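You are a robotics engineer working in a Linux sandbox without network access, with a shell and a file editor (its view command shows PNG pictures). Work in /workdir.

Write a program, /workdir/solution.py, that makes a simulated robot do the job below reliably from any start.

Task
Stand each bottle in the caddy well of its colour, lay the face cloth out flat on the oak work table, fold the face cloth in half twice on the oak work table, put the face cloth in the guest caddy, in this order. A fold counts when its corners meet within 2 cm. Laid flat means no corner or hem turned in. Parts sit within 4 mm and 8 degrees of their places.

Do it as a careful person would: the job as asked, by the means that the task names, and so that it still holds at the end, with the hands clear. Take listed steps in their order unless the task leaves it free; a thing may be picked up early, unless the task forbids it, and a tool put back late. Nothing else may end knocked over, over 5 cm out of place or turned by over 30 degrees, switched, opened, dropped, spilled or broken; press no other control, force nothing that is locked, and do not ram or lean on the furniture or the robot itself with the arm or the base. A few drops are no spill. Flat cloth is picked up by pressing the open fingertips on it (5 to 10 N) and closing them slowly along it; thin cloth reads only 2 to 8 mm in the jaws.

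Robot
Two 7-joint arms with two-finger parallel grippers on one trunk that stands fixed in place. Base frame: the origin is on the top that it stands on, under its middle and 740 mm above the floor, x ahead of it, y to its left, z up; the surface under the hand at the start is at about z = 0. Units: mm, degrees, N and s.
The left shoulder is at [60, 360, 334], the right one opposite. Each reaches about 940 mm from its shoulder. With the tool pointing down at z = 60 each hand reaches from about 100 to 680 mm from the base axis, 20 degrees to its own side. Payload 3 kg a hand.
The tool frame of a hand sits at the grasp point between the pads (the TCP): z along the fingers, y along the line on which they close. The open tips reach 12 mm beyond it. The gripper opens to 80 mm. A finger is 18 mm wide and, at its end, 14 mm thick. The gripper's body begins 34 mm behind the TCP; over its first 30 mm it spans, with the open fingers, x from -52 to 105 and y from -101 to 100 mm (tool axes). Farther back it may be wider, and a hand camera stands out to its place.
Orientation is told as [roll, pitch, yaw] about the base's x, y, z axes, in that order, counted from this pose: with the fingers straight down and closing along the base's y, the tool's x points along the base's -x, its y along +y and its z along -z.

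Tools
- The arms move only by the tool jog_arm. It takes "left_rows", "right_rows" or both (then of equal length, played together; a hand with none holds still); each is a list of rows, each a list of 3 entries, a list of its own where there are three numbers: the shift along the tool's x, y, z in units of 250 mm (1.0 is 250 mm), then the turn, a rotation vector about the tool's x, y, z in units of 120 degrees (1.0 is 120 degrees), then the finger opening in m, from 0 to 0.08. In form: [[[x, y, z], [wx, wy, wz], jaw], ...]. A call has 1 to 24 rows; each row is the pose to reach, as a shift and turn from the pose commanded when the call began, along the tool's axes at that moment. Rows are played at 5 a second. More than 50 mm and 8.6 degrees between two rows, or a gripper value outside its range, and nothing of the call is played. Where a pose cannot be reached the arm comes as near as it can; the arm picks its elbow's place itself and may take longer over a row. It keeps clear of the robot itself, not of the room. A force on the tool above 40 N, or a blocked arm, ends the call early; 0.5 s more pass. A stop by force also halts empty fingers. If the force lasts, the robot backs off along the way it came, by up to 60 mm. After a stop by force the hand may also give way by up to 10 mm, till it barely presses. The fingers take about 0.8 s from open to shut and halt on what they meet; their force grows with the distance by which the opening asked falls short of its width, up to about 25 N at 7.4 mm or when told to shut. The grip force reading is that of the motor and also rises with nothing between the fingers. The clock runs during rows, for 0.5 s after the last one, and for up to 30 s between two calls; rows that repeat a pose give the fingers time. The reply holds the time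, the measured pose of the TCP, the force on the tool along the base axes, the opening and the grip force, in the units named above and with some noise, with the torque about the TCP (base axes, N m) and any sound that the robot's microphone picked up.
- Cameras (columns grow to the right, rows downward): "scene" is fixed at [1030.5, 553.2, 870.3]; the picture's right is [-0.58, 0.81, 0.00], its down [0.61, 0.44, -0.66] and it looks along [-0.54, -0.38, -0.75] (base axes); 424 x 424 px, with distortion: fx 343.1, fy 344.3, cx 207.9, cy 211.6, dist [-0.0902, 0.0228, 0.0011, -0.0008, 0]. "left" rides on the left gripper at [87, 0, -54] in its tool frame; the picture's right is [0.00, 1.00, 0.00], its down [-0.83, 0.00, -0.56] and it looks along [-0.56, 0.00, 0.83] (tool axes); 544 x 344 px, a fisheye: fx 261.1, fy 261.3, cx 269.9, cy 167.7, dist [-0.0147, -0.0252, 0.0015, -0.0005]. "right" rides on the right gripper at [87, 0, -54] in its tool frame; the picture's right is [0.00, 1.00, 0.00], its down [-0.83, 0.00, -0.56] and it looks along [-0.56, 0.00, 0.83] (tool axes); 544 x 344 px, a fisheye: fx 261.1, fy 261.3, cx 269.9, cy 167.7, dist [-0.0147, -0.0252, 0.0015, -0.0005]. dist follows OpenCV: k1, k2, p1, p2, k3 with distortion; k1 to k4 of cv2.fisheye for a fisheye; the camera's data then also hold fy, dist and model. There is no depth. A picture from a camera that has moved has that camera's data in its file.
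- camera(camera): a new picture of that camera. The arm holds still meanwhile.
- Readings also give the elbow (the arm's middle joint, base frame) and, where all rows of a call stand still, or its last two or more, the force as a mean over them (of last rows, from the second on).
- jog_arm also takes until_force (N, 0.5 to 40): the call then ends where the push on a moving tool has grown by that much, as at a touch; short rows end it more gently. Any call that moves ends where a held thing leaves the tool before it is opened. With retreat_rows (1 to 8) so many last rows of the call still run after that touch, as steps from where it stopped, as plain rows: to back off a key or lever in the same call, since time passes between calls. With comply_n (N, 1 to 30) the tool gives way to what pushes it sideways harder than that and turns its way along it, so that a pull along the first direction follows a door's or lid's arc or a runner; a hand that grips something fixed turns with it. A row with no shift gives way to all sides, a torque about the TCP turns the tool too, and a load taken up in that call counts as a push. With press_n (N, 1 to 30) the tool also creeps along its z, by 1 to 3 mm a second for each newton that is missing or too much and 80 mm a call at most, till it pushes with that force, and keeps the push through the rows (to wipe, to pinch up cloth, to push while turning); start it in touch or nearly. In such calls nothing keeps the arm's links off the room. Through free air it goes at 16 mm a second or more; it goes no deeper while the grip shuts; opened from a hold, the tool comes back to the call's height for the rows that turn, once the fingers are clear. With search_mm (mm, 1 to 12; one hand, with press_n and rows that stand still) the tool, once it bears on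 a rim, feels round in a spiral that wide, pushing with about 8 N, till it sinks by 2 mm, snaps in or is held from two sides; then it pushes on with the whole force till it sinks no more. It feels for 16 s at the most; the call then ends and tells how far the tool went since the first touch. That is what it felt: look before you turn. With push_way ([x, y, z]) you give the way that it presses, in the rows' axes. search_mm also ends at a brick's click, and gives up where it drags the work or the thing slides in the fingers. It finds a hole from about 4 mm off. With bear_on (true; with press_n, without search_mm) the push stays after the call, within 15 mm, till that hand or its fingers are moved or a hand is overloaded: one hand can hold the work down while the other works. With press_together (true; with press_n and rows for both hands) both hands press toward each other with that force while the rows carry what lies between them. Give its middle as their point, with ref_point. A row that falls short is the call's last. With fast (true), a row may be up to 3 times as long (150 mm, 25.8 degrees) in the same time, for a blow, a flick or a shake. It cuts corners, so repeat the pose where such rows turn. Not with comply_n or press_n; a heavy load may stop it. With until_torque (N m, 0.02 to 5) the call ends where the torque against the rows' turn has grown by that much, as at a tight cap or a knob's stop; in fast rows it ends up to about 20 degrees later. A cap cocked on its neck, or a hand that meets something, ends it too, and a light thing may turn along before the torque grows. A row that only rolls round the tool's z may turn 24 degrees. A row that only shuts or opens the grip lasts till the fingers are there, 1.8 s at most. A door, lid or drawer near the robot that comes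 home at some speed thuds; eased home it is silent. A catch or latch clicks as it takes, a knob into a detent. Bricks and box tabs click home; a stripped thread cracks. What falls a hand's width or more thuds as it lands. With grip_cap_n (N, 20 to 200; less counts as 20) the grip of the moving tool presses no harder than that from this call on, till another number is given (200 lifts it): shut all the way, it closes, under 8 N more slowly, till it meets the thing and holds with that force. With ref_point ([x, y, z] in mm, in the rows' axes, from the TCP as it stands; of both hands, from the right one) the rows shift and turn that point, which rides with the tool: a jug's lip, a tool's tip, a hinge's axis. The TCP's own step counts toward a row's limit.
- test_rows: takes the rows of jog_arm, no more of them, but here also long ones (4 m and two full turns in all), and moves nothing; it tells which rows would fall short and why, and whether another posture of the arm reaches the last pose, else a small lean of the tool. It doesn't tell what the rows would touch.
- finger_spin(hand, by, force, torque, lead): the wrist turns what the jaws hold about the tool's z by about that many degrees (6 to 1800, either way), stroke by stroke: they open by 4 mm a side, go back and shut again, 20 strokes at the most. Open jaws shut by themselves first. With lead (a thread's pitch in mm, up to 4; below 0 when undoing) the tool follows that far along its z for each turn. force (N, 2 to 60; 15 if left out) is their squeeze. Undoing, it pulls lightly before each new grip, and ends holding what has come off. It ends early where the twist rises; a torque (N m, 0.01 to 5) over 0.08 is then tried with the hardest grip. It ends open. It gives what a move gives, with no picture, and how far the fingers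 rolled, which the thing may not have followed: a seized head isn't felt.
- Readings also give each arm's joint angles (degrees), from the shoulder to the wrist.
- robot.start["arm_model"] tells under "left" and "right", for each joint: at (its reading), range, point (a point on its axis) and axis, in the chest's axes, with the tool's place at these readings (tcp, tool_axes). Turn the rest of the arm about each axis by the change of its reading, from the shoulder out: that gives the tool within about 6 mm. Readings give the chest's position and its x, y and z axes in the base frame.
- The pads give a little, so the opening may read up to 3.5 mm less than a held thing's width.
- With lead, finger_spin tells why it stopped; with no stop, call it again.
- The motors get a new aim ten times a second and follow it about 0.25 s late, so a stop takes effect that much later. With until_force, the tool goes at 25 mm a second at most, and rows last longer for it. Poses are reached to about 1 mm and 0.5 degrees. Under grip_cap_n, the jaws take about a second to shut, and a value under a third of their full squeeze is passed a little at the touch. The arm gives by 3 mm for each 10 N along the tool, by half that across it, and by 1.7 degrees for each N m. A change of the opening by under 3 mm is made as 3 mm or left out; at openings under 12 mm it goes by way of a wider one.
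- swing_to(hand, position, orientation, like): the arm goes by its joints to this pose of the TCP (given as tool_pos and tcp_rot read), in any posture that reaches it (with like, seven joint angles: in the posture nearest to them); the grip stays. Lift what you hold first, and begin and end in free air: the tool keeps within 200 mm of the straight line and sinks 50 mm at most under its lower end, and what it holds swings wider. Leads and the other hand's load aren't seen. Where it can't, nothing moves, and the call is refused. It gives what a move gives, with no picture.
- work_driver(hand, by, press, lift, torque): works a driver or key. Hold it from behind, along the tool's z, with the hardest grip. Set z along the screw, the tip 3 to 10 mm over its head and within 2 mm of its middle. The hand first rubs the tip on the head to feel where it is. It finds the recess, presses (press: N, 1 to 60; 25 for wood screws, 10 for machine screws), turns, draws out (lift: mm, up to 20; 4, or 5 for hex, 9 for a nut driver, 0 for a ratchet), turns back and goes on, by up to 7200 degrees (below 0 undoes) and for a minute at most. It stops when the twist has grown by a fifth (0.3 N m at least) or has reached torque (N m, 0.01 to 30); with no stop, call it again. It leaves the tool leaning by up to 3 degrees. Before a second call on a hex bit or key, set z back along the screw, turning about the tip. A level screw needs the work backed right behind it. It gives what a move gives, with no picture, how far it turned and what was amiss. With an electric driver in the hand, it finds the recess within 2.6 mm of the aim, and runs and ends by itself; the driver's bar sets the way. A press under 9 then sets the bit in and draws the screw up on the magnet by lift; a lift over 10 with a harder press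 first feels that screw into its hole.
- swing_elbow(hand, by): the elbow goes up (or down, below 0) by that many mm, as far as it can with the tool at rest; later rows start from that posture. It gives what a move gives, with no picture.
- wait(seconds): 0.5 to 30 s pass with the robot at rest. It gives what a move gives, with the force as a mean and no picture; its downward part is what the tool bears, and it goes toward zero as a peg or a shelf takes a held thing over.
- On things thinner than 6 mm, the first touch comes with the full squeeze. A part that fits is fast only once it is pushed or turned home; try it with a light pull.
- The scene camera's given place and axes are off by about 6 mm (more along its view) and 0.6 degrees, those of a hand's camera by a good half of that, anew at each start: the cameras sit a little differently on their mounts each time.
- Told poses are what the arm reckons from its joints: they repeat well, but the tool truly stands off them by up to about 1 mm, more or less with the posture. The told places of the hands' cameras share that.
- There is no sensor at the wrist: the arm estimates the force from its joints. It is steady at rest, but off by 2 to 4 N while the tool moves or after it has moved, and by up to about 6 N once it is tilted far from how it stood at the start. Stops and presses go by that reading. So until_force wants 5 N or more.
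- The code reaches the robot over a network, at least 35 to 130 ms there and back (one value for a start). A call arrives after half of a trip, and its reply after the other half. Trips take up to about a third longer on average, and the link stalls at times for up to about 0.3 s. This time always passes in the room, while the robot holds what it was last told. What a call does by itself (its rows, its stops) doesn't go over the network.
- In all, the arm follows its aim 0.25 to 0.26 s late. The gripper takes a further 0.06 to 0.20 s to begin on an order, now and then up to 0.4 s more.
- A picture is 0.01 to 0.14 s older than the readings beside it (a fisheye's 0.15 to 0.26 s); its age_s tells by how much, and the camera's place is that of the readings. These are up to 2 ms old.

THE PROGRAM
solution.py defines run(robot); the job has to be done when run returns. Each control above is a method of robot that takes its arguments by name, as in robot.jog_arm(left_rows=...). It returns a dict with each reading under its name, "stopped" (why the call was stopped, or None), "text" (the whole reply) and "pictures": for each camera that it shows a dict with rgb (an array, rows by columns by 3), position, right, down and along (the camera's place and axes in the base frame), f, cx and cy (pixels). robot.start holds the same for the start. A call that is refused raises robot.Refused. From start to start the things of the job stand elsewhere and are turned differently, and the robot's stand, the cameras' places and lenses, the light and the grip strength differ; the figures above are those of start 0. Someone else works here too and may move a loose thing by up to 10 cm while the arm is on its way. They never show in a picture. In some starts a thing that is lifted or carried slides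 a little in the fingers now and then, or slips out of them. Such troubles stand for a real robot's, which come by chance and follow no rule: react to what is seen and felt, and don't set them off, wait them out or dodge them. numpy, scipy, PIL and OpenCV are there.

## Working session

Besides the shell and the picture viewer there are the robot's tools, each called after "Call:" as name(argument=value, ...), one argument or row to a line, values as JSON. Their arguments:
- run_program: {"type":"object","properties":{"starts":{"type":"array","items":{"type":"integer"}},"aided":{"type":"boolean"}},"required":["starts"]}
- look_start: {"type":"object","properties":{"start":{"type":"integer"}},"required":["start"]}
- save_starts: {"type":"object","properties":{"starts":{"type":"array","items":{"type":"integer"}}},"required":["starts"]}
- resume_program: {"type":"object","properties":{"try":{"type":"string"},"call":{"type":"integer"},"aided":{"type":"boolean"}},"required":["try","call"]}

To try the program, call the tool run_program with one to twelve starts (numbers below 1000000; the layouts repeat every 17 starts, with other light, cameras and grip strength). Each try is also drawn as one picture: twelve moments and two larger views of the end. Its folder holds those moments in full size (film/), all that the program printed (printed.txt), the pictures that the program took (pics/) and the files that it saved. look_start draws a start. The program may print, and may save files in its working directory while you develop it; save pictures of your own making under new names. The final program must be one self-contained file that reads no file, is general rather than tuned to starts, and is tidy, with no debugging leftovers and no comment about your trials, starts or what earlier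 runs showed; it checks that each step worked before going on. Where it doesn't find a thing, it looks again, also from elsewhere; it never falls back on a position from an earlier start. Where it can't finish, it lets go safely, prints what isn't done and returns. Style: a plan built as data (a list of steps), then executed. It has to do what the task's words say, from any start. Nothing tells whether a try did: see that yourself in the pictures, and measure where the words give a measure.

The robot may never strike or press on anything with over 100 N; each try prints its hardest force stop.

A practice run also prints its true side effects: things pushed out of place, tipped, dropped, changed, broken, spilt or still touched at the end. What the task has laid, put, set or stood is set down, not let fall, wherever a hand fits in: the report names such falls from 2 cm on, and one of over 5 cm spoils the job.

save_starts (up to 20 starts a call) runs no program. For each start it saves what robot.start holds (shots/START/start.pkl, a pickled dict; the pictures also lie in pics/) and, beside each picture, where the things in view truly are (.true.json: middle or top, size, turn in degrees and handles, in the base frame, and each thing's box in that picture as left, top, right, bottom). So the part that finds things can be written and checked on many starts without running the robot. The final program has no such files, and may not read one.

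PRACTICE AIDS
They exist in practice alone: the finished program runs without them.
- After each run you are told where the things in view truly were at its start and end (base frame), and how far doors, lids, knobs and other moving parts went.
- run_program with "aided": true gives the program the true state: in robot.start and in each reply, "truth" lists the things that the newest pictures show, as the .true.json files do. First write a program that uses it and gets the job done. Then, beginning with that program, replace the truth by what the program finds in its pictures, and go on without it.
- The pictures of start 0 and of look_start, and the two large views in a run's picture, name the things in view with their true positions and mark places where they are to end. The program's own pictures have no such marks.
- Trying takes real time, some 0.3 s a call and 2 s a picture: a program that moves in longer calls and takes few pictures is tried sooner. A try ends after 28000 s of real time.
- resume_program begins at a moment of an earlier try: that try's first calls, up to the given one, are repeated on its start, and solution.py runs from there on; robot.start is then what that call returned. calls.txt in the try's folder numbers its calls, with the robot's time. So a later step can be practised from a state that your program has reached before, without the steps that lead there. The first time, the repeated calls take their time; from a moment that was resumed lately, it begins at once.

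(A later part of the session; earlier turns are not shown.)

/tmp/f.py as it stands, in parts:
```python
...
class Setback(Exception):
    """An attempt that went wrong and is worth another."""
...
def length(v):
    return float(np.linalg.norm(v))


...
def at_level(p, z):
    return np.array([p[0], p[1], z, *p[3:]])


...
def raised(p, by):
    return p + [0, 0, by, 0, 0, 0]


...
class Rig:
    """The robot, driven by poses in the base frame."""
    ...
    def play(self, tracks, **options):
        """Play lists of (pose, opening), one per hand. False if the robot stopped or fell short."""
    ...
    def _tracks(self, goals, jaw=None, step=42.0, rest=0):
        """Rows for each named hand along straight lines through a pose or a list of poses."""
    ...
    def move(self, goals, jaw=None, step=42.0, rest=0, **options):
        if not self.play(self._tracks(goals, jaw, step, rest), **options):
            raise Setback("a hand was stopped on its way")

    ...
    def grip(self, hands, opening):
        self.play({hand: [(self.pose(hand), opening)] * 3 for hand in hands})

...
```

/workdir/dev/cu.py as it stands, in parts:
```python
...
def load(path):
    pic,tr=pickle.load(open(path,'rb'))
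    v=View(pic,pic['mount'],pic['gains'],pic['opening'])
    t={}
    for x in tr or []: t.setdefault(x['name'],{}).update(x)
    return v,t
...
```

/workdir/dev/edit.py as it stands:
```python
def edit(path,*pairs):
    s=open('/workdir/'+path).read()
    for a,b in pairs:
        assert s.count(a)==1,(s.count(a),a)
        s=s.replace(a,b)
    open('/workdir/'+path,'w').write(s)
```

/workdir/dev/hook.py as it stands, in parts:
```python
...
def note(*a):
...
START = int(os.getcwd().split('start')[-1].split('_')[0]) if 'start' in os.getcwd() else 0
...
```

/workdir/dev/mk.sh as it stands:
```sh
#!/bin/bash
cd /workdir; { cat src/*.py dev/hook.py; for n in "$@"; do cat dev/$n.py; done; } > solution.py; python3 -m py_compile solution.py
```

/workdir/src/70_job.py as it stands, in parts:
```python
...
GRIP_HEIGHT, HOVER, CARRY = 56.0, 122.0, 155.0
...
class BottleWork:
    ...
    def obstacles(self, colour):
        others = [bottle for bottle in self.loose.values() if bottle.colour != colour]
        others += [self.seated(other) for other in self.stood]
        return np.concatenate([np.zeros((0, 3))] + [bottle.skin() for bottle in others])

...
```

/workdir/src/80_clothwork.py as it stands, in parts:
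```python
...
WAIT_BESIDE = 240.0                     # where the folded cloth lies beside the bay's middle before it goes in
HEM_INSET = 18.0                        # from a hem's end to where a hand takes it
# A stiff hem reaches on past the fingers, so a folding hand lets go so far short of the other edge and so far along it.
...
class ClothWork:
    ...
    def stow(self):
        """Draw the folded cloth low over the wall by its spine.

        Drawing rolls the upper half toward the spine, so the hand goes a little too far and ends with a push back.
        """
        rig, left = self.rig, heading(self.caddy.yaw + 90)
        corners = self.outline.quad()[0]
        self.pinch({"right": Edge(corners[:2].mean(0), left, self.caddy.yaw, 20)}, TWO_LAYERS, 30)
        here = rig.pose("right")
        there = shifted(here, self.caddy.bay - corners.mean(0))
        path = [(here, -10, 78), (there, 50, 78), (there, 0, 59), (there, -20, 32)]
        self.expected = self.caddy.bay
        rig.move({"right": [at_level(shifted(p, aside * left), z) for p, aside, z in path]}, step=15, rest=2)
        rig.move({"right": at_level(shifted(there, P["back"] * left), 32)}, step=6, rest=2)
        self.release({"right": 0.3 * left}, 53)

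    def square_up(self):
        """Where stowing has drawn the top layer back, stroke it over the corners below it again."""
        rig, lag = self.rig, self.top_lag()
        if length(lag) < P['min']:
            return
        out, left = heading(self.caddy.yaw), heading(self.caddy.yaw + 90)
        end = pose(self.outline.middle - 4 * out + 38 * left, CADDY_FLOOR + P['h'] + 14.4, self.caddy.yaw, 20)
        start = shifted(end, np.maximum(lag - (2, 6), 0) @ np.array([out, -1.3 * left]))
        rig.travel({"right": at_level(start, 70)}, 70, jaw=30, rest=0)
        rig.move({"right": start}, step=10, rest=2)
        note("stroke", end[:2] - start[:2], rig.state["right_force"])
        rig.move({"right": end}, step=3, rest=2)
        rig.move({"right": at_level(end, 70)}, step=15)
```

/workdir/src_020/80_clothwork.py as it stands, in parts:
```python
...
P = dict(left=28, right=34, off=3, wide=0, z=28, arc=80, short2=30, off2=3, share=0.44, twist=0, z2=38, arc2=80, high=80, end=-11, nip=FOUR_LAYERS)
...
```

```bash
cd /workdir && cut -c1-230 runs/052_start341/log.txt | grep -v "label\|there" | sed -n 8,62p; cat src/70_job.py
```

```text
[44s w74 c22 p8] held pink 0.93 [-0.01  0.3   1.44] -0.1 TRUE [448.0, -429.0] 103.0 tilt 1
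[44s w74 c22 p8] well pink [-0.01  0.02] TRUE [448.0, -429.0] 103.0 tilt 1
[53s w86 c27 p8] down 0.78 
[56s w90 c30 p9] stands pink 1.0 [ 0.05 -0.85  0.  ] 0.96 TRUE [446.0, -470.0] 5.0 tilt 0
[61s w97 c32 p10] hover blue right [ 0.    0.   90.02] 0.94 [408.38 169.65  43.69] [0. 0. 1.] TRUE [408.0, 169.0] 5.0 tilt 0
[70s w108 c36 p10] ! jog_arm ['heard: thud', 'stopped in row 16 (right hand): the held thing left the tool; the commanded pose is now the measured one'] 
[70s w108 c36 p10] SETBACK stand bottle 2 of 5 in its well it slipped out of the fingers 
[72s w111 c37 p10] AGAIN stand bottle 2 of 5 in its well 
[76s w117 c39 p11] survey blue [(np.float64(0.35), array([ 340., -245.])), (np.float64(0.25), array([ 340., -230.])), (np.float64(0.69), array([ 360., -235.]))] TRUE [363.0, -237.0] 0.0 tilt 84
[81s w123 c41 p12] hover purple right [ 0.    0.   90.02] 0.93 [370.58 231.12  43.87] [0. 0. 1.] TRUE [371.0, 231.0] 5.0 tilt 0
[96s w143 c49 p13] held purple 0.97 [ 0.    0.76 -2.57] -0.1 TRUE [447.0, -473.0] 102.0 tilt 1
[96s w143 c49 p13] well purple [0.28 0.12] TRUE [447.0, -473.0] 102.0 tilt 1
[104s w157 c54 p13] down 2.94 
[107s w162 c57 p14] stands purple 1.0 [0.13 0.38 0.  ] 0.9 TRUE [447.0, -512.0] 5.0 tilt 0
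[113s w171 c59 p15] hover orange right [ 0.    0.   90.02] 0.91 [333.26 293.04  43.98] [0. 0. 1.] TRUE [333.0, 292.0] 5.0 tilt 0
[126s w189 c66 p16] held orange 1.0 [ 0.    0.4  -0.93] 0.1 TRUE [448.0, -297.0] 106.0 tilt 0
[126s w189 c66 p16] well orange [-0.08  0.21] TRUE [448.0, -297.0] 106.0 tilt 0
[135s w205 c71 p16] down 1.02 
[138s w211 c74 p17] stands orange 1.0 [ 0.59 -1.24  0.  ] 0.83 TRUE [447.0, -338.0] 5.0 tilt 0
[142s w220 c76 p18] hover green right [ 0.    0.   90.02] 0.94 [413.08 289.58  43.63] [0. 0. 1.] TRUE [413.0, 289.0] 5.0 tilt 0
[158s w246 c84 p19] held green 1.0 [-0.01  0.22 -1.57] -0.2 TRUE [442.0, -385.0] 104.0 tilt 0
[158s w246 c84 p19] well green [ 0.07 -0.18] TRUE [442.0, -385.0] 104.0 tilt 0
[166s w259 c89 p19] down 1.29 
[169s w264 c92 p20] stands green 1.0 [-0.25 -1.54  0.  ] 0.99 TRUE [446.0, -426.0] 5.0 tilt 0
[178s w277 c96 p21] hover blue left [ 0.  0. -0.] 0.97 [ 363.87 -237.3    15.37] [-0.99  0.05  0.14] TRUE [363.0, -237.0] 0.0 tilt 84
[186s w302 c100 p21] set down blue [ 558.     48.     22.57    0.      0.1  -227.05] TRUE [364.0, -237.0] -3.0 tilt 83
[200s w332 c105 p21] AGAIN stand bottle 5 of 5 in its well 
[212s w352 c109 p22] hover blue right [  0.  -22.  132.7] 1.0 [552.49  54.68  15.18] [ 0.66 -0.75  0.04] TRUE [552.0, 55.0] -2.0 tilt 90
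[222s w367 c115 p22] set down blue [558.    48.    48.45   0.    68.   204.33] TRUE [552.0, 55.0] -2.0 tilt 90
[227s w376 c116 p22] ! jog_arm ['heard: thud', 'stopped in row 19 (right hand): the held thing left the tool; the commanded pose is now the measured one'] 
[227s w376 c116 p22] SETBACK stand bottle 5 of 5 in its well it slipped out of the fingers 
[229s w379 c117 p22] AGAIN stand bottle 5 of 5 in its well 
[236s w393 c120 p23] survey blue [(np.float64(0.39), array([530.,  40.])), (np.float64(0.25), array([525.,  40.])), (np.float64(0.5), array([495.,  30.]))] TRUE [500.0, 30.0] 0.0 tilt 90
[244s w407 c123 p24] hover blue right [   0.    0. -165.] 0.99 [499.41  30.18  14.49] [-0.94 -0.33 -0.04] TRUE [500.0, 30.0] 0.0 tilt 90
[260s w427 c130 p24] set down blue [558.    48.    15.7    0.     0.1  204.31] TRUE [499.0, 31.0] 0.0 tilt 90
[267s w441 c132 p24] ! jog_arm ['heard: thud', 'stopped in row 5 (right hand): the held thing left the tool; the commanded pose is now the measured one'] 
[267s w441 c132 p24] SETBACK stand bottle 5 of 5 in its well it slipped out of the fingers 
[268s w443 c133 p24] ! jog_arm ['heard: thud, thud'] 
[268s w443 c133 p24] AGAIN stand bottle 5 of 5 in its well 
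[276s w455 c136 p25] survey blue [(np.float64(0.03), array([ 410., -335.])), (0.0, None), (np.float64(0.29), array([ 385., -370.]))] TRUE [742.0, 40.0] -745.0 tilt 90
[281s w462 c138 p26] survey blue [(0.0, None), (0.0, None), (0.0, None)] TRUE [742.0, 40.0] -745.0 tilt 90
[288s w471 c141 p27] survey blue [(0.0, None), (0.0, None), (0.0, None)] TRUE [742.0, 40.0] -745.0 tilt 90
[294s w481 c144 p28] survey blue [(np.float64(0.34), array([ 415., -380.])), (np.float64(0.23), array([ 415., -375.])), (np.float64(0.2), array([ 390., -380.]))] TRUE [742.0, 40.0] -745.0 tilt 90
[297s w487 c146 p29] survey blue [(0.0, None), (0.0, None), (np.float64(0.23), array([ 445., -380.]))] TRUE [742.0, 40.0] -745.0 tilt 90
[304s w497 c149 p30] survey blue [(0.0, None), (0.0, None), (0.0, None)] TRUE [742.0, 40.0] -745.0 tilt 90
[310s w505 c152 p31] survey blue [(0.0, None), (0.0, None), (np.float64(0.18), array([ 395., -365.]))] TRUE [742.0, 40.0] -745.0 tilt 90
[314s w511 c154 p32] hover blue right [ 0.    0.   90.02] 0.0 None None TRUE [742.0, 40.0] -745.0 tilt 90
[314s w511 c154 p32] SETBACK stand bottle 5 of 5 in its well the blue bottle is not where it was seen 
[316s w512 c155 p32] AGAIN stand bottle 5 of 5 in its well 
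[320s w519 c157 p33] survey blue [(np.float64(0.03), array([ 410., -335.])), (0.0, None), (np.float64(0.29), array([ 385., -370.]))] TRUE [742.0, 40.0] -745.0 tilt 90
[324s w528 c159 p34] survey blue [(0.0, None), (0.0, None), (0.0, None)] TRUE [742.0, 40.0] -745.0 tilt 90
[332s w538 c162 p35] survey blue [(0.0, None), (0.0, None), (0.0, None)] TRUE [742.0, 40.0] -745.0 tilt 90
[338s w546 c165 p36] survey blue [(np.float64(0.33), array([ 415., -380.])), (np.float64(0.23), array([ 410., -380.])), (np.float64(0.21), array([ 390., -390.]))] TRUE [742.0, 40.0] -745.0 tilt 90
[341s w551 c167 p37] survey blue [(np.float64(0.02), array([ 385., -340.])), (0.0, None), (np.float64(0.23), array([ 390., -390.]))] TRUE [742.0, 40.0] -745.0 tilt 90
[348s w562 c170 p38] survey blue [(0.0, None), (0.0, None), (0.0, None)] TRUE [742.0, 40.0] -745.0 tilt 90


# ---------------------------------------------------------------- the job: caddy and bottles

OVERVIEW = pose((450, -20), 330, 0, 17)
CADDY_LOOKOUTS = [pose((420, -350), 300, 0, 20), pose((470, -200), 340, 0, 25), pose((470, -480), 340, 0, 25)]
WELL_VIEWS = [(0, 0, 150, -60, 20), (15, 0, 135, 0, 0), (0, -10, 150, 90, 20), (0, 60, 125, 90, 0)]     # in the caddy's axes
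BOTTLE_LOOKOUTS = [("right", pose((400, 190), 270, 90, 0)), ("left", pose((420, 420), 260, 0, 15)),
                   ("right", pose((450, -350), 300, 0, 25)), ("right", pose((360, -80), 300, 0, 34)),
                   ("left", pose((560, 330), 300, 0, 20)), ("right", pose((560, -200), 300, 90, 20))]
GRIP_HEIGHT, HOVER, CARRY = 56.0, 122.0, 155.0
ERECTING_PITCH = -22.0      # a lying bottle gripped at this pitch can be stood up with the hand clear of the table


class BottleWork:
    def __init__(self, rig):
        self.rig = rig
        self.caddy = None
        self.loose = {}         # the bottles outside the caddy, as last seen
        self.stood = []
        self.overview = None
        self.laid_at = np.full(2, np.inf)

    def find_the_caddy(self):
        """Find the caddy; its wells also serve to correct the right camera's mount."""
        rig = self.rig
        for lookout in CADDY_LOOKOUTS:
            rig.travel({"right": lookout, "left": PARK["left"]}, 200, jaw=80)
            first = rig.look("right")
            caddy = find_caddy(first)
            if not caddy:
                continue
            views = [first]
            for out, left, z, yaw, pitch in WELL_VIEWS:
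                rig.travel({"right": pose(caddy.point(out, left), z, caddy.yaw + yaw, pitch)})
                views.append(rig.look("right"))
            result = calibrate(views, caddy)
            if result:
                rig.mount["right"], self.caddy = result
                note("calib", *result)
                return
        raise Failure("the caddy was not found")

    def follow_caddy(self):
        """Look whether the caddy still stands where it stood. Returns the picture."""
        for lookout in CADDY_LOOKOUTS:
            view = self.rig.look_from("right", lookout)
            caddy = find_caddy(view, self.caddy)
            if caddy:
                note("caddy", caddy.middle - self.caddy.middle, caddy.yaw)
                if length(caddy.middle - self.caddy.middle) > 3 or abs(caddy.yaw - self.caddy.yaw) > 2:
                    self.caddy = Caddy(caddy.middle, caddy.yaw, self.caddy.colours)
                return view
        raise Failure("the caddy was not found again")

    def look_for_bottles(self):
        """Look round until each bottle that is still to be stood has been seen."""
        wanted = [colour for colour in HUES if colour not in self.stood and colour not in self.loose]
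        best = {colour: (0.0, None) for colour in wanted}
        for hand, lookout in [("right", OVERVIEW)] + BOTTLE_LOOKOUTS:
            view = self.rig.look_from(hand, lookout)
            if lookout is OVERVIEW:
                self.overview = view
            for colour in wanted:
                found = find_bottle(view, colour, self.caddy)
                note("survey", colour, [(round(s, 2), b and b.middle[:2].round()) for s, b in found])
                best[colour] = max(best[colour], *found, key=lambda candidate: candidate[0])
            if all(score > 0.45 for score, _ in best.values()):
                break
        self.loose.update({colour: bottle for colour, (score, bottle) in best.items() if score > 0.25})
        if not self.loose:
            raise Failure("not found: the " + " and the ".join(wanted) + " bottle")

    def grips(self, bottle, obstacles):
        """Ways to grip a bottle within reach and clear of the obstacles, as (merit, hand, pose), best first."""
        if bottle.upright:
            point = at_height(bottle.foot[:2], max(GRIP_HEIGHT, bottle.foot[2] + 48))
            turns = (0, -20, 20, -40, 40, -65, 65, -90)
            options = [(abs(turn) / 30, "right", self.caddy.yaw + 90 + turn, 0) for turn in turns]
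            options += [(4 + abs(turn) / 30 + pitch / 8, hand, azimuth(hand, point) + turn, pitch)
                        for hand in HANDS for turn in turns for pitch in (0, 10, 20, 30)]
        else:
            point = bottle.foot + bottle.axis * min(bottle.shape[0] - 2, 48)
            point[2] = max(point[2], BOTTLE_RADIUS) + 2
            yaw = bearing(-bottle.axis)
            options = [(9 + pitch / 8 + 3 * (hand == "left"), hand, yaw + turn, pitch)
                       for hand in HANDS for turn in (0, 180) for pitch in (0, 20, 35)]
            if length(bottle.middle[:2] - self.laid_at) < 50:
                options.append((3, "right", yaw, ERECTING_PITCH))
        ranked = []
        for cost, hand, yaw, pitch in options:
            grip = pose(point, point[2], yaw, pitch)
            room = hand_room(grip, 52, obstacles)
            if room > 0 and reaches(hand, grip, at_level(grip, CARRY)):
                ranked.append((min(room, 7) - cost, hand, grip))
        return sorted(ranked, key=lambda option: -option[0])

    def obstacles(self, colour):
        others = [bottle for bottle in self.loose.values() if bottle.colour != colour]
        others += [self.seated(other) for other in self.stood]
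        return np.concatenate([np.zeros((0, 3))] + [bottle.skin() for bottle in others])

    def seated(self, colour):
        return Bottle(colour, at_height(self.caddy.well(colour), CADDY_FLOOR), UP)

    def easiest_bottle(self):
        merits = {}
        for colour, bottle in self.loose.items():
            for merit, _, grip in self.grips(bottle, self.obstacles(colour))[:1]:
                merits[colour] = merit - length(grip[:2] - SHOULDER["right"][:2]) / 40
        if not merits:
            self.loose.clear()
            raise Setback("no bottle is within reach")
        return max(merits, key=merits.get)

    def pick_bottle(self, colour):
        """Look closely at a bottle and grip it. Returns the hand, and the bottle in its tool's axes."""
        rig = self.rig
        bottle, sure, hand, hover, choice = self.loose.pop(colour), False, None, None, 0
        for _ in range(6):
            options = self.grips(bottle, self.obstacles(colour))
            options = [option for option in options if option[1] == hand] or options
            if not options:
                self.loose[colour] = bottle
                raise Setback(f"the {colour} bottle is out of reach")
            grip = options[0][2]
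            if sure and options[0][1] == hand and length(grip[:2] - hover[:2]) < 15:
                break
            _, hand, hover = options[choice % len(options)]
            rig.make_way_for(hand)
            rig.travel({hand: at_level(hover, HOVER)}, HOVER + 10, jaw=52)
            found, seen = examine_bottle(rig.look(hand), bottle, self.caddy)
            note("hover", colour, hand, hover[3:], found, seen and seen.middle, seen and seen.axis)
            if not seen:
                raise Setback(f"the {colour} bottle is not where it was seen")
            confirmed = choice > 0 and length(seen.foot - bottle.foot) < 7 and seen.axis @ bottle.axis > 0.95
            bottle, sure = seen, found > (0.5 if confirmed else 0.75 if seen.upright else 0.9)
            choice = 0 if sure else choice + 3
        else:
            raise Setback(f"the {colour} bottle is hard to make out")
        rig.move({hand: [at_level(grip, HOVER), raised(grip, 40)]})
        if not rig.touch(hand, grip, force=9):
            rig.settle(hand, grip, 0.5)
        here = rig.pose(hand)
        if here[2] < grip[2] + 6:
            rig.grip([hand], 0)
        if not 22 < rig.width(hand) < 31:
            rig.grip([hand], 52)
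            rig.move({hand: at_level(here, HOVER)})
            raise Setback(f"the {colour} bottle was missed")
        held = bottle.in_tool(here)
        held.foot[1] = 0.0
        held.axis = unit([held.axis[0], 0.0, held.axis[2]])
        if abs(grip[4] - ERECTING_PITCH) < 1:
            held = Bottle(colour, at_height(bottle.foot[:2], BOTTLE_RADIUS), at_height(heading(grip[5] + 180), 0.0)).in_tool(here)
        return hand, held

    def free_places(self):
        """Places on the table beside the caddy, those with most bare oak round them first."""
        grid = Grid((300.0, 720.0, -300.0, 400.0), 6.0)
        bare = cv2.blur(self.overview.at(self.overview.evidence("oak"), at_height(grid.xy, 0.0)), (3, 3)) > 0.5
        bare &= (grid.xy - self.caddy.middle) @ heading(self.caddy.yaw + 90) > CADDY_HALF_WIDTH
        for bottle in self.loose.values():
            bare &= np.linalg.norm(grid.xy - bottle.middle[:2], axis=2) > 40
        specks = cv2.morphologyEx((~bare).astype(np.uint8), cv2.MORPH_OPEN, np.ones((7, 7)))
        room = cv2.distanceTransform(np.pad(1 - specks, 1), cv2.DIST_L2, 5)[1:-1, 1:-1] * grid.cell
        merit = np.minimum(room, 115) - 0.05 * np.linalg.norm(grid.xy - (560, 50), axis=2)
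        return grid.xy.reshape(-1, 2)[np.argsort(-merit.ravel())]

    def set_down(self, hand, held):
        """Put a bottle on a free place for a better grip: upright if this grip allows it, else lying."""
        rig, here = self.rig, self.rig.pose(hand)
        upright = -30 < held.tool_pitch() < 75
        for place in self.free_places():
            away = azimuth(hand, place)
            if upright:
                goal = pose(place, 0.0, away + (165 if held.tool_pitch() > 45 else 0), held.tool_pitch())
            else:
                goal = pose(place, 0.0, away - 15 + here[5] - bearing(held.in_room(here).axis), here[4])
            goal[2] = -held.in_room(goal).skin()[:, 2].min()
            if reaches(hand, goal, at_level(goal, CARRY)) and reaches("right", pose(place, CARRY + 20), pose(place, 10.0)):
                break
        note("set down", held.colour, goal)
        rig.move({hand: [at_level(here, CARRY), at_level(goal, CARRY), raised(goal, 14)]})
        rig.touch(hand, raised(goal, -10), 6, step=3)
        here = rig.pose(hand)
        rig.grip([hand], 52)
        back = here - np.concatenate([60 * axes(here)[:, 2], np.zeros(3)])
        rig.move({hand: [back, at_level(back, CARRY), pose(back, CARRY, here[5])]})
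        self.loose[held.colour] = held.in_room(here)
        self.laid_at = place

    def look_at_held(self, held, pushed):
        """Take a picture of the bottle in the right hand and correct `held` by it. Returns the picture."""
        view = self.rig.look("right")
        fitted = fit_held_bottle(view, self.rig.pose("right"), held, pushed)
        held.foot, held.axis = fitted.foot, fitted.axis
        return view

    def seat_bottle(self, held):
        """Stand a bottle that the right hand holds in its well. False if it still holds it."""
        rig, colour, yaw = self.rig, held.colour, self.caddy.yaw + 90
        rig.travel({"right": pose(self.caddy.well(colour) + 40 * heading(yaw), CARRY, yaw)}, CARRY)
        view = self.look_at_held(held, pushed=False)
        traced = trace_well(view, self.caddy.well(colour), slack=12.0)
        note("well", colour, traced and traced[0] - self.caddy.well(colour))
        if not (traced and self.caddy.shows_label(view, colour)):
            return False
        self.caddy.middle = self.caddy.middle + traced[0] - self.caddy.well(colour)
        foot = held.in_room(pose((0, 0), 0, yaw)).foot
        over = pose(self.caddy.well(colour) - foot[:2], WELL_TOP + 9 - foot[2], yaw)
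        floor = CADDY_FLOOR - foot[2]
        rig.move({"right": [at_level(over, CARRY), over]}, rest=2)
        rig.settle("right", over, 0.25)
        rig.touch("right", at_level(over, floor - 4), 7, step=3)
        note("down", rig.pose("right")[2] - floor)
        if rig.pose("right")[2] > floor + 12:
            rig.play({"right": [(rig.pose("right"), 0)] * 24}, press_n=8, search_mm=3)
            note("search", rig.pose("right")[:2] - over[:2], rig.pose("right")[2] - floor)
            if rig.pose("right")[2] > floor + 5:
                rig.move({"right": at_level(rig.pose("right"), CARRY)}, rest=2)
                self.look_at_held(held, pushed=True)
                return False
        rig.grip(["right"], 42)
        rig.move({"right": raised(rig.pose("right"), 70)}, rest=2)
        if not self.stands_in_well(rig.look("right"), colour):
            raise Setback(f"the {colour} bottle is not in its well")
        self.stood.append(colour)
        return True

    def stands_in_well(self, view, colour):
        bottle = self.seated(colour)
        found, fitted = fit_bottle(view, bottle, bottle.freedom()[:2], above=WELL_TOP + 4)
        cap = np.concatenate([bottle.skin()[-16:] - h * UP for h in (5.0, 10.0, 15.0)])
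        coloured = view.at(view.evidence(colour), cap).mean()
        note("stands", colour, found, fitted.foot - bottle.foot, coloured)
        return coloured > (0.15 if found > 0.75 and length(fitted.foot - bottle.foot) < 5 else 0.7)

    def stand_a_bottle(self):
        """Stand the easiest of the loose bottles in its well, or put it where it can be gripped for that."""
        if len(self.loose) + len(self.stood) < len(HUES):
            self.look_for_bottles()
        hand, held = self.pick_bottle(self.easiest_bottle())
        for_the_well = hand == "right" and abs(held.tool_pitch()) < 4
        if for_the_well and self.seat_bottle(held):
            return
        self.set_down(hand, held)
        if for_the_well:
            self.follow_caddy()

    def look_over_wells(self):
        view = self.follow_caddy()
        self.stood = [colour for colour in self.stood if self.stands_in_well(view, colour)]

    def found_caddy(self):
        return self.caddy is not None

    def have_stood(self, count):
        return len(self.stood) >= count
```

View /workdir/runs/052_start341/film.png

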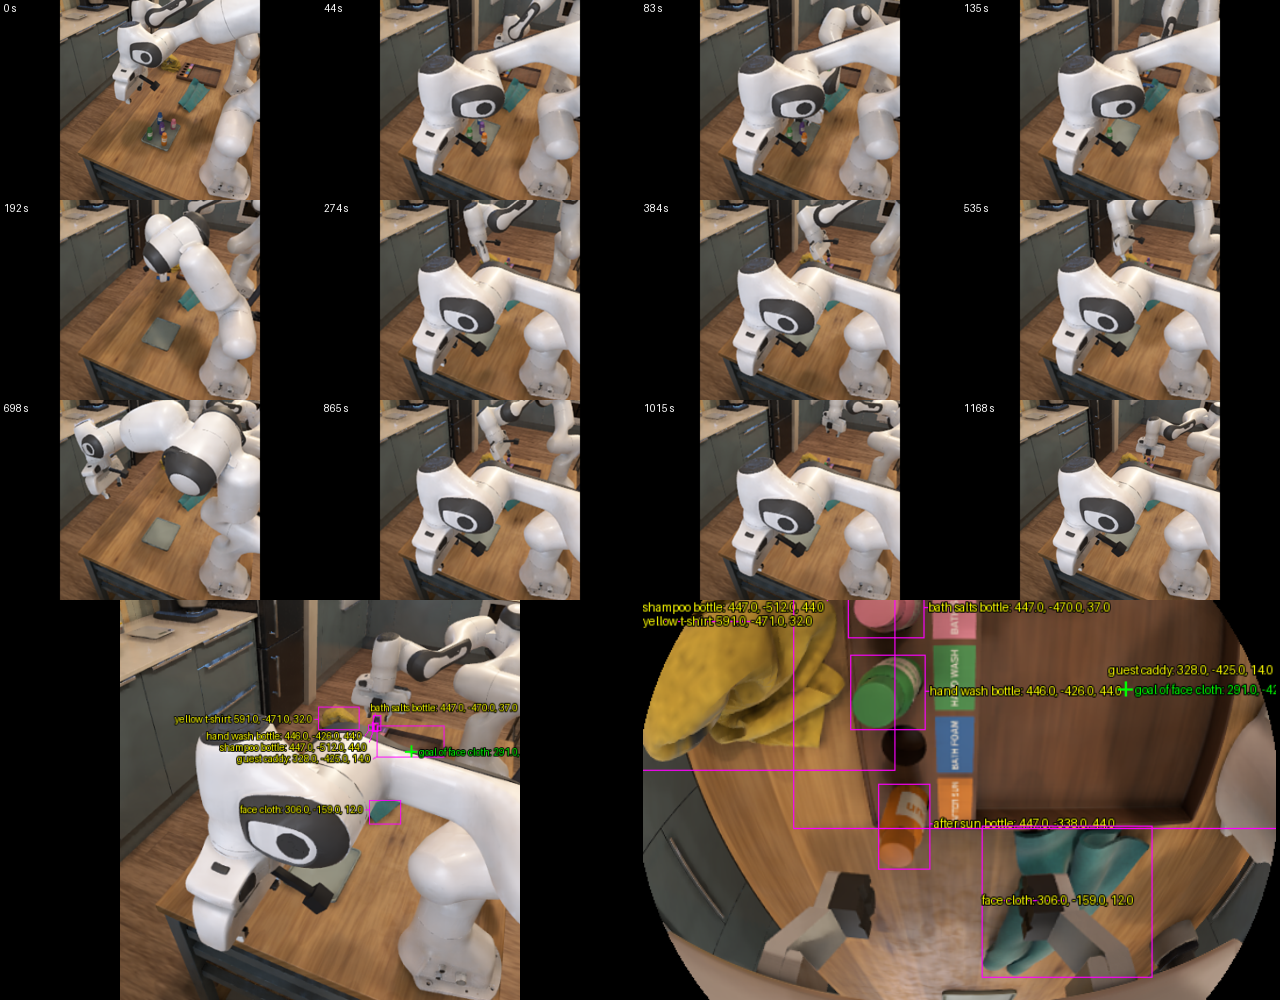

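```bash
cd /workdir && cat > dev/slips.py <<'E'
import glob,re
nums=lambda s:[float(x) for x in re.findall(r'-?\d+\.?\d*(?:e-?\d+)?',s)]
for f in sorted(glob.glob('/workdir/runs/0[2-5]*/log.txt')):
    L=[l.split('] ',1)[-1].strip() for l in open(f)]
    for i,l in enumerate(L):
        if l.startswith('SETBACK stand') and 'slipped' in l:
            prev=[p for p in L[:i] if p.startswith(('hover','set down','held','well'))][-1]
            c=[w for w in prev.split() if w in('blue','green','pink','purple','orange')][0]
            row=[p for p in L[:i] if 'left the tool' in p][-1].split('row ')[1].split()[0]
            nxt=[p for p in L[i:] if c in p and 'TRUE' in p]
            print(f[14:-8],c,prev.split()[0],'row',row,prev.split('TRUE')[-1][:16],'->',nxt[0].split('TRUE')[1] if nxt else None)
E
python3 dev/slips.py | tail -50
```

```text
021_start204 purple hover row 4  [403.0, 315.0]  ->  [404.0, 316.0] 5.0 tilt 0
021_start205 green hover row 16  [413.0, 289.0]  ->  [434.0, -150.0] 0.0 tilt 0
021_start206 blue hover row 4  [455.0, 202.0]  ->  [453.0, 203.0] 5.0 tilt 0
021_start206 orange hover row 4  [377.0, 324.0]  ->  [410.0, 336.0] -1.0 tilt 90
021_start207 blue hover row 5  [396.0, 204.0]  ->  [388.0, 203.0] 5.0 tilt 0
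037_start302 green hover row 4  [564.0, 51.0] 0 -> None
038_start314 pink hover row 4  [373.0, 164.0]  ->  [370.0, 163.0] 5.0 tilt 0
038_start319 blue hover row 4  [415.0, 187.0]  ->  [416.0, 188.0] 5.0 tilt 0
038_start319 green hover row 4  [357.0, 299.0]  ->  [404.0, 324.0] 0.0 tilt 78
039_start329 green set row 10  [492.0, 422.0]  ->  [509.0, 319.0] -5.0 tilt 83
040_start339 green hover row 5  [559.0, 48.0] 0 ->  [558.0, 49.0] 0.0 tilt 0
040_start341 blue hover row 14  [408.0, 169.0]  ->  [380.0, -182.0] -6.0 tilt 86
040_start343 orange hover row 5  [311.0, 320.0]  ->  [365.0, 314.0] 4.0 tilt 90
040_start346 blue hover row 4  [443.0, 205.0]  ->  [442.0, 206.0] 5.0 tilt 0
040_start346 blue hover row 4  [442.0, 206.0]  ->  [440.0, 206.0] 5.0 tilt 0
040_start346 blue hover row 12  [440.0, 206.0]  ->  [498.0, 19.0] -1.0 tilt 90
040_start346 orange set row 13  [496.0, -248.0] ->  [511.0, -116.0] -5.0 tilt 90
040_start346 orange set row 5  [511.0, -117.0] ->  [468.0, -155.0] 0.0 tilt 90
040_start346 orange hover row 5  [552.0, -108.0] ->  [596.0, -119.0] -5.0 tilt 90
040_start349 blue hover row 4  [393.0, 155.0]  ->  [392.0, 157.0] 5.0 tilt 0
041_start351 green hover row 7  [563.0, 48.0] 0 ->  [489.0, 21.0] -4.0 tilt 90
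041_start351 green set row 20  [489.0, 21.0] - ->  [559.0, 96.0] -4.0 tilt 90
041_start351 orange hover row 4  [562.0, 47.0] 0 ->  [611.0, 59.0] -6.0 tilt 90
041_start352 pink hover row 4  [306.0, 161.0]  ->  [340.0, 157.0] 3.0 tilt 90
041_start360 green hover row 10  [559.0, 50.0] 0 ->  [514.0, -178.0] -4.0 tilt 90
049_start313 orange hover row 4  [313.0, 275.0]  ->  [352.0, 283.0] 1.0 tilt 90
049_start313 green set row 7  [385.0, 367.0]  ->  [393.0, 266.0] 1.0 tilt 90
049_start316 pink set row 17  [444.0, -464.0] ->  [578.0, 69.0] -4.0 tilt 90
052_start305 blue hover row 4  [388.0, 257.0]  ->  [387.0, 257.0] 5.0 tilt 0
052_start341 blue hover row 16  [408.0, 169.0]  ->  [363.0, -237.0] 0.0 tilt 84
052_start341 blue set row 19  [552.0, 55.0] - ->  [500.0, 30.0] 0.0 tilt 90
052_start341 blue set row 5  [499.0, 31.0] 0 ->  [742.0, 40.0] -745.0 tilt 90
```

```bash
cd /workdir && python3 - <<'E'
import sys; sys.path.insert(0,'dev')
from edit import edit
edit('src/80_clothwork.py',
("if length(lag) < P['min']:","if length(lag) < 14:"),
("CADDY_FLOOR + P['h'] + 14.4,","STROKE_HEIGHT,"),
('P["back"] * left','3 * left'),
("HEM_INSET = 18.0 ","STROKE_HEIGHT = 31.5                    # of the TCP, with the fingertips bearing on the folded cloth in the caddy\nHEM_INSET = 18.0 "))
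edit('src/70_job.py',
('''        rig.move({hand: [at_level(here, CARRY), at_level(goal, CARRY), raised(goal, 14)]})
''','''        room = np.linalg.norm(self.obstacles(held.colour)[:, :2] - place, axis=1).min(initial=999.0)
        height = max(here[2], goal[2]) + 35 if length(place - here[:2]) < 100 and room > 170 else CARRY
        rig.move({hand: [at_level(here, height), at_level(goal, height), raised(goal, 14)]})
'''))
E
cat dev/d1.py | head -40; grep -n "set down" runs/05[0-2]*/log.txt | awk -F'set down' '{print $2}' | cut -c1-90 | head -20
```

```text
# drops the cloth once, to try the recovery
_move = Rig.move
import inspect
_FAULT = [('lay_out', 2, HANDS, 1.0), ('lay_out', 2, ('left',), 0.9), ('fold_once', 1, ('right',), 0.45), ('fold_again', 1, ('right',), 0.55),
          ('stow', 1, ('right',), 0.6), ('caddy', 0, (), 0)][START % 6]
_seen = [0]
def _move2(self, goals, jaw=None, step=42.0, rest=0, **options):
    where, nth, hands, share = _FAULT
    if inspect.stack()[1].function == where:
        _seen[0] += 1
        if _seen[0] == nth:
            tracks = self._tracks(goals, jaw, step, 0)
            self.play({h: t[:max(1, int(share * len(t)))] for h, t in tracks.items()})
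            self.play({h: [(self.pose(h), 40)] * 4 + [(raised(self.pose(h), 40), 40)] + [(raised(self.pose(h), 80), 40)] * 2 for h in hands})
            self.grip(hands, 0)
            note('FAULT', _FAULT, 'cloth')
            raise Setback("it slipped out of the fingers")
    return _move(self, goals, jaw, step, rest, **options)
Rig.move = _move2
_in = ClothWork.is_in_caddy
def _in2(self):
    ok = _in(self)
    if _FAULT[0] == 'caddy' and not _seen[0]:
        _seen[0] = 1; note('FAULT', _FAULT)
        return False
    return ok
ClothWork.is_in_caddy = _in2
 green [558.    48.    57.12   0.    -0.2  -32.07] TRUE [438.0, 371.0] 0.0 tilt 0
 green [558.    48.    56.15   0.     0.2  -32.07] TRUE [431.0, 457.0] 0.0 tilt 0
 green [558.    48.    51.7    0.     0.2  -32.07] TRUE [454.0, 373.0] 0.0 tilt 0
 orange [588.    42.    53.99   0.    10.   -31.06] TRUE [363.0, 375.0] 5.0 tilt 0
 green [588.    42.    59.27   0.    -0.2  -31.06] TRUE [503.0, 411.0] 0.0 tilt 1
 green [558.    48.    54.99   0.     0.   -32.07] TRUE [405.0, 410.0] 0.0 tilt 1
 orange [588.    48.    48.     0.    10.1  -30.58] TRUE [363.0, 374.0] 5.0 tilt 0
 green [588.    48.    54.17   0.     0.   -30.58] TRUE [504.0, 410.0] 0.0 tilt 0
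 blue [ 558.     48.     22.57    0.      0.1  -227.05] TRUE [364.0, -237.0] -3.0 tilt 83
 blue [558.    48.    48.45   0.    68.   204.33] TRUE [552.0, 55.0] -2.0 tilt 90
 blue [558.    48.    15.7    0.     0.1  204.31] TRUE [499.0, 31.0] 0.0 tilt 90
 orange [558.    48.    49.63   0.    19.9  -32.07] TRUE [325.0, 371.0] 5.0 tilt 0
 green [558.    48.    55.37   0.     0.1  -32.07] TRUE [432.0, 455.0] 0.0 tilt 0
 green [558.    48.    52.94   0.     0.2  -32.07] TRUE [403.0, 367.0] 0.0 tilt 0
 green [558.    48.    53.36   0.    -0.1  -32.07] TRUE [403.0, 372.0] 0.0 tilt 0
```

```bash
cd /workdir && ls runs/050_start418 runs/050_start418/film | head -30; sed -n 74,112p runs/050_start418/calls.txt | awk '{printf "%s:%s:%s  ", $1,$2,$4}'; echo; for f in runs/050_start418/pics/{09,10,11,12,13}*.json; do python3 -c "
import json,sys; j=json.load(open('$f')); print('$f'[-14:], [round(x) for x in j['position']])"; done
```

```text
runs/050_start418:
calls.txt
film
film.png
pics
printed.txt
solution.py

runs/050_start418/film:
00_0s.png
01_29s.png
02_47s.png
03_72s.png
04_90s.png
05_114s.png
06_137s.png
07_175s.png
08_205s.png
09_257s.png
10_308s.png
11_386s.png
74:134.4:camera  75:136.1:jog_arm  76:137.3:jog_arm  77:140.4:jog_arm  78:141.8:jog_arm  79:143.2:jog_arm  80:143.3:camera  81:145.6:jog_arm  82:149.0:jog_arm  83:149.1:camera  84:151.4:jog_arm  85:153.8:jog_arm  86:155.0:jog_arm  87:156.2:jog_arm  88:157.4:jog_arm  89:159.1:jog_arm  90:162.9:jog_arm  91:164.0:jog_arm  92:165.4:jog_arm  93:166.5:jog_arm  94:170.6:jog_arm  95:174.6:jog_arm  96:174.7:camera  97:179.5:jog_arm  98:179.6:camera  99:181.8:jog_arm  100:184.0:jog_arm  101:185.6:jog_arm  102:189.6:jog_arm  103:189.7:camera  104:191.4:jog_arm  105:192.6:jog_arm  106:193.8:jog_arm  107:195.1:jog_arm  108:198.1:jog_arm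  109:199.5:jog_arm  110:200.9:jog_arm  111:201.0:camera  112:205.3:jog_arm  
094_right.json [446, -385, 207]
101_right.json [446, -422, 180]
/105_left.json [318, 367, 176]
121_right.json [384, -20, 407]
123_right.json [561, -41, 176]
129_right.json [448, -472, 210]
138_right.json [447, -512, 185]Traceback (most recent call last):
  File "<string>", line 2, in <module>
    import json,sys; j=json.load(open('runs/050_start418/pics/11*.json')); print('runs/050_start418/pics/11*.json'[-14:], [round(x) for x in j['position']])
                                 ~~~~^^^^^^^^^^^^^^^^^^^^^^^^^^^^^^^^^^^
FileNotFoundError: [Errno 2] No such file or directory: 'runs/050_start418/pics/11*.json'
```

```bash
cd /workdir && python3 - <<'E'
import sys; sys.path.insert(0,'dev')
from edit import edit
edit('src/70_job.py',("at_level(goal, height), raised(goal, 14)]})","at_level(goal, height), raised(goal, 28)]})"))
E
cat > dev/q3.py <<'E'
# lets two bottles go on their way, to try the recovery
import inspect
_move = Rig.move
_seen = [0]
def _move2(self, goals, jaw=None, step=42.0, rest=0, **options):
    if [f.function for f in inspect.stack()[1:3]] == ['travel', 'seat_bottle']:
        _seen[0] += 1
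        if _seen[0] in (1 + START % 2, 4):
            tracks = self._tracks(goals, jaw, step, 0)
            share = [0.3, 0.4, 0.5, 0.62, 0.7][(START + _seen[0]) % 5]
            t = tracks['right']; n = max(3, int(share * len(t)))
            self.play({'right': t[:n - 2] + [(p, 50) for p, _ in t[n - 2:n + 2]]})
            self.grip(['right'], 0)
            note('FAULT')
            raise Setback("it slipped out of the fingers")
    return _move(self, goals, jaw, step, rest, **options)
Rig.move = _move2
_mp = make_plan
def make_plan(rig): return _mp(rig)[:7]
E
dev/mk.sh q3
```

```text
(no output)
```

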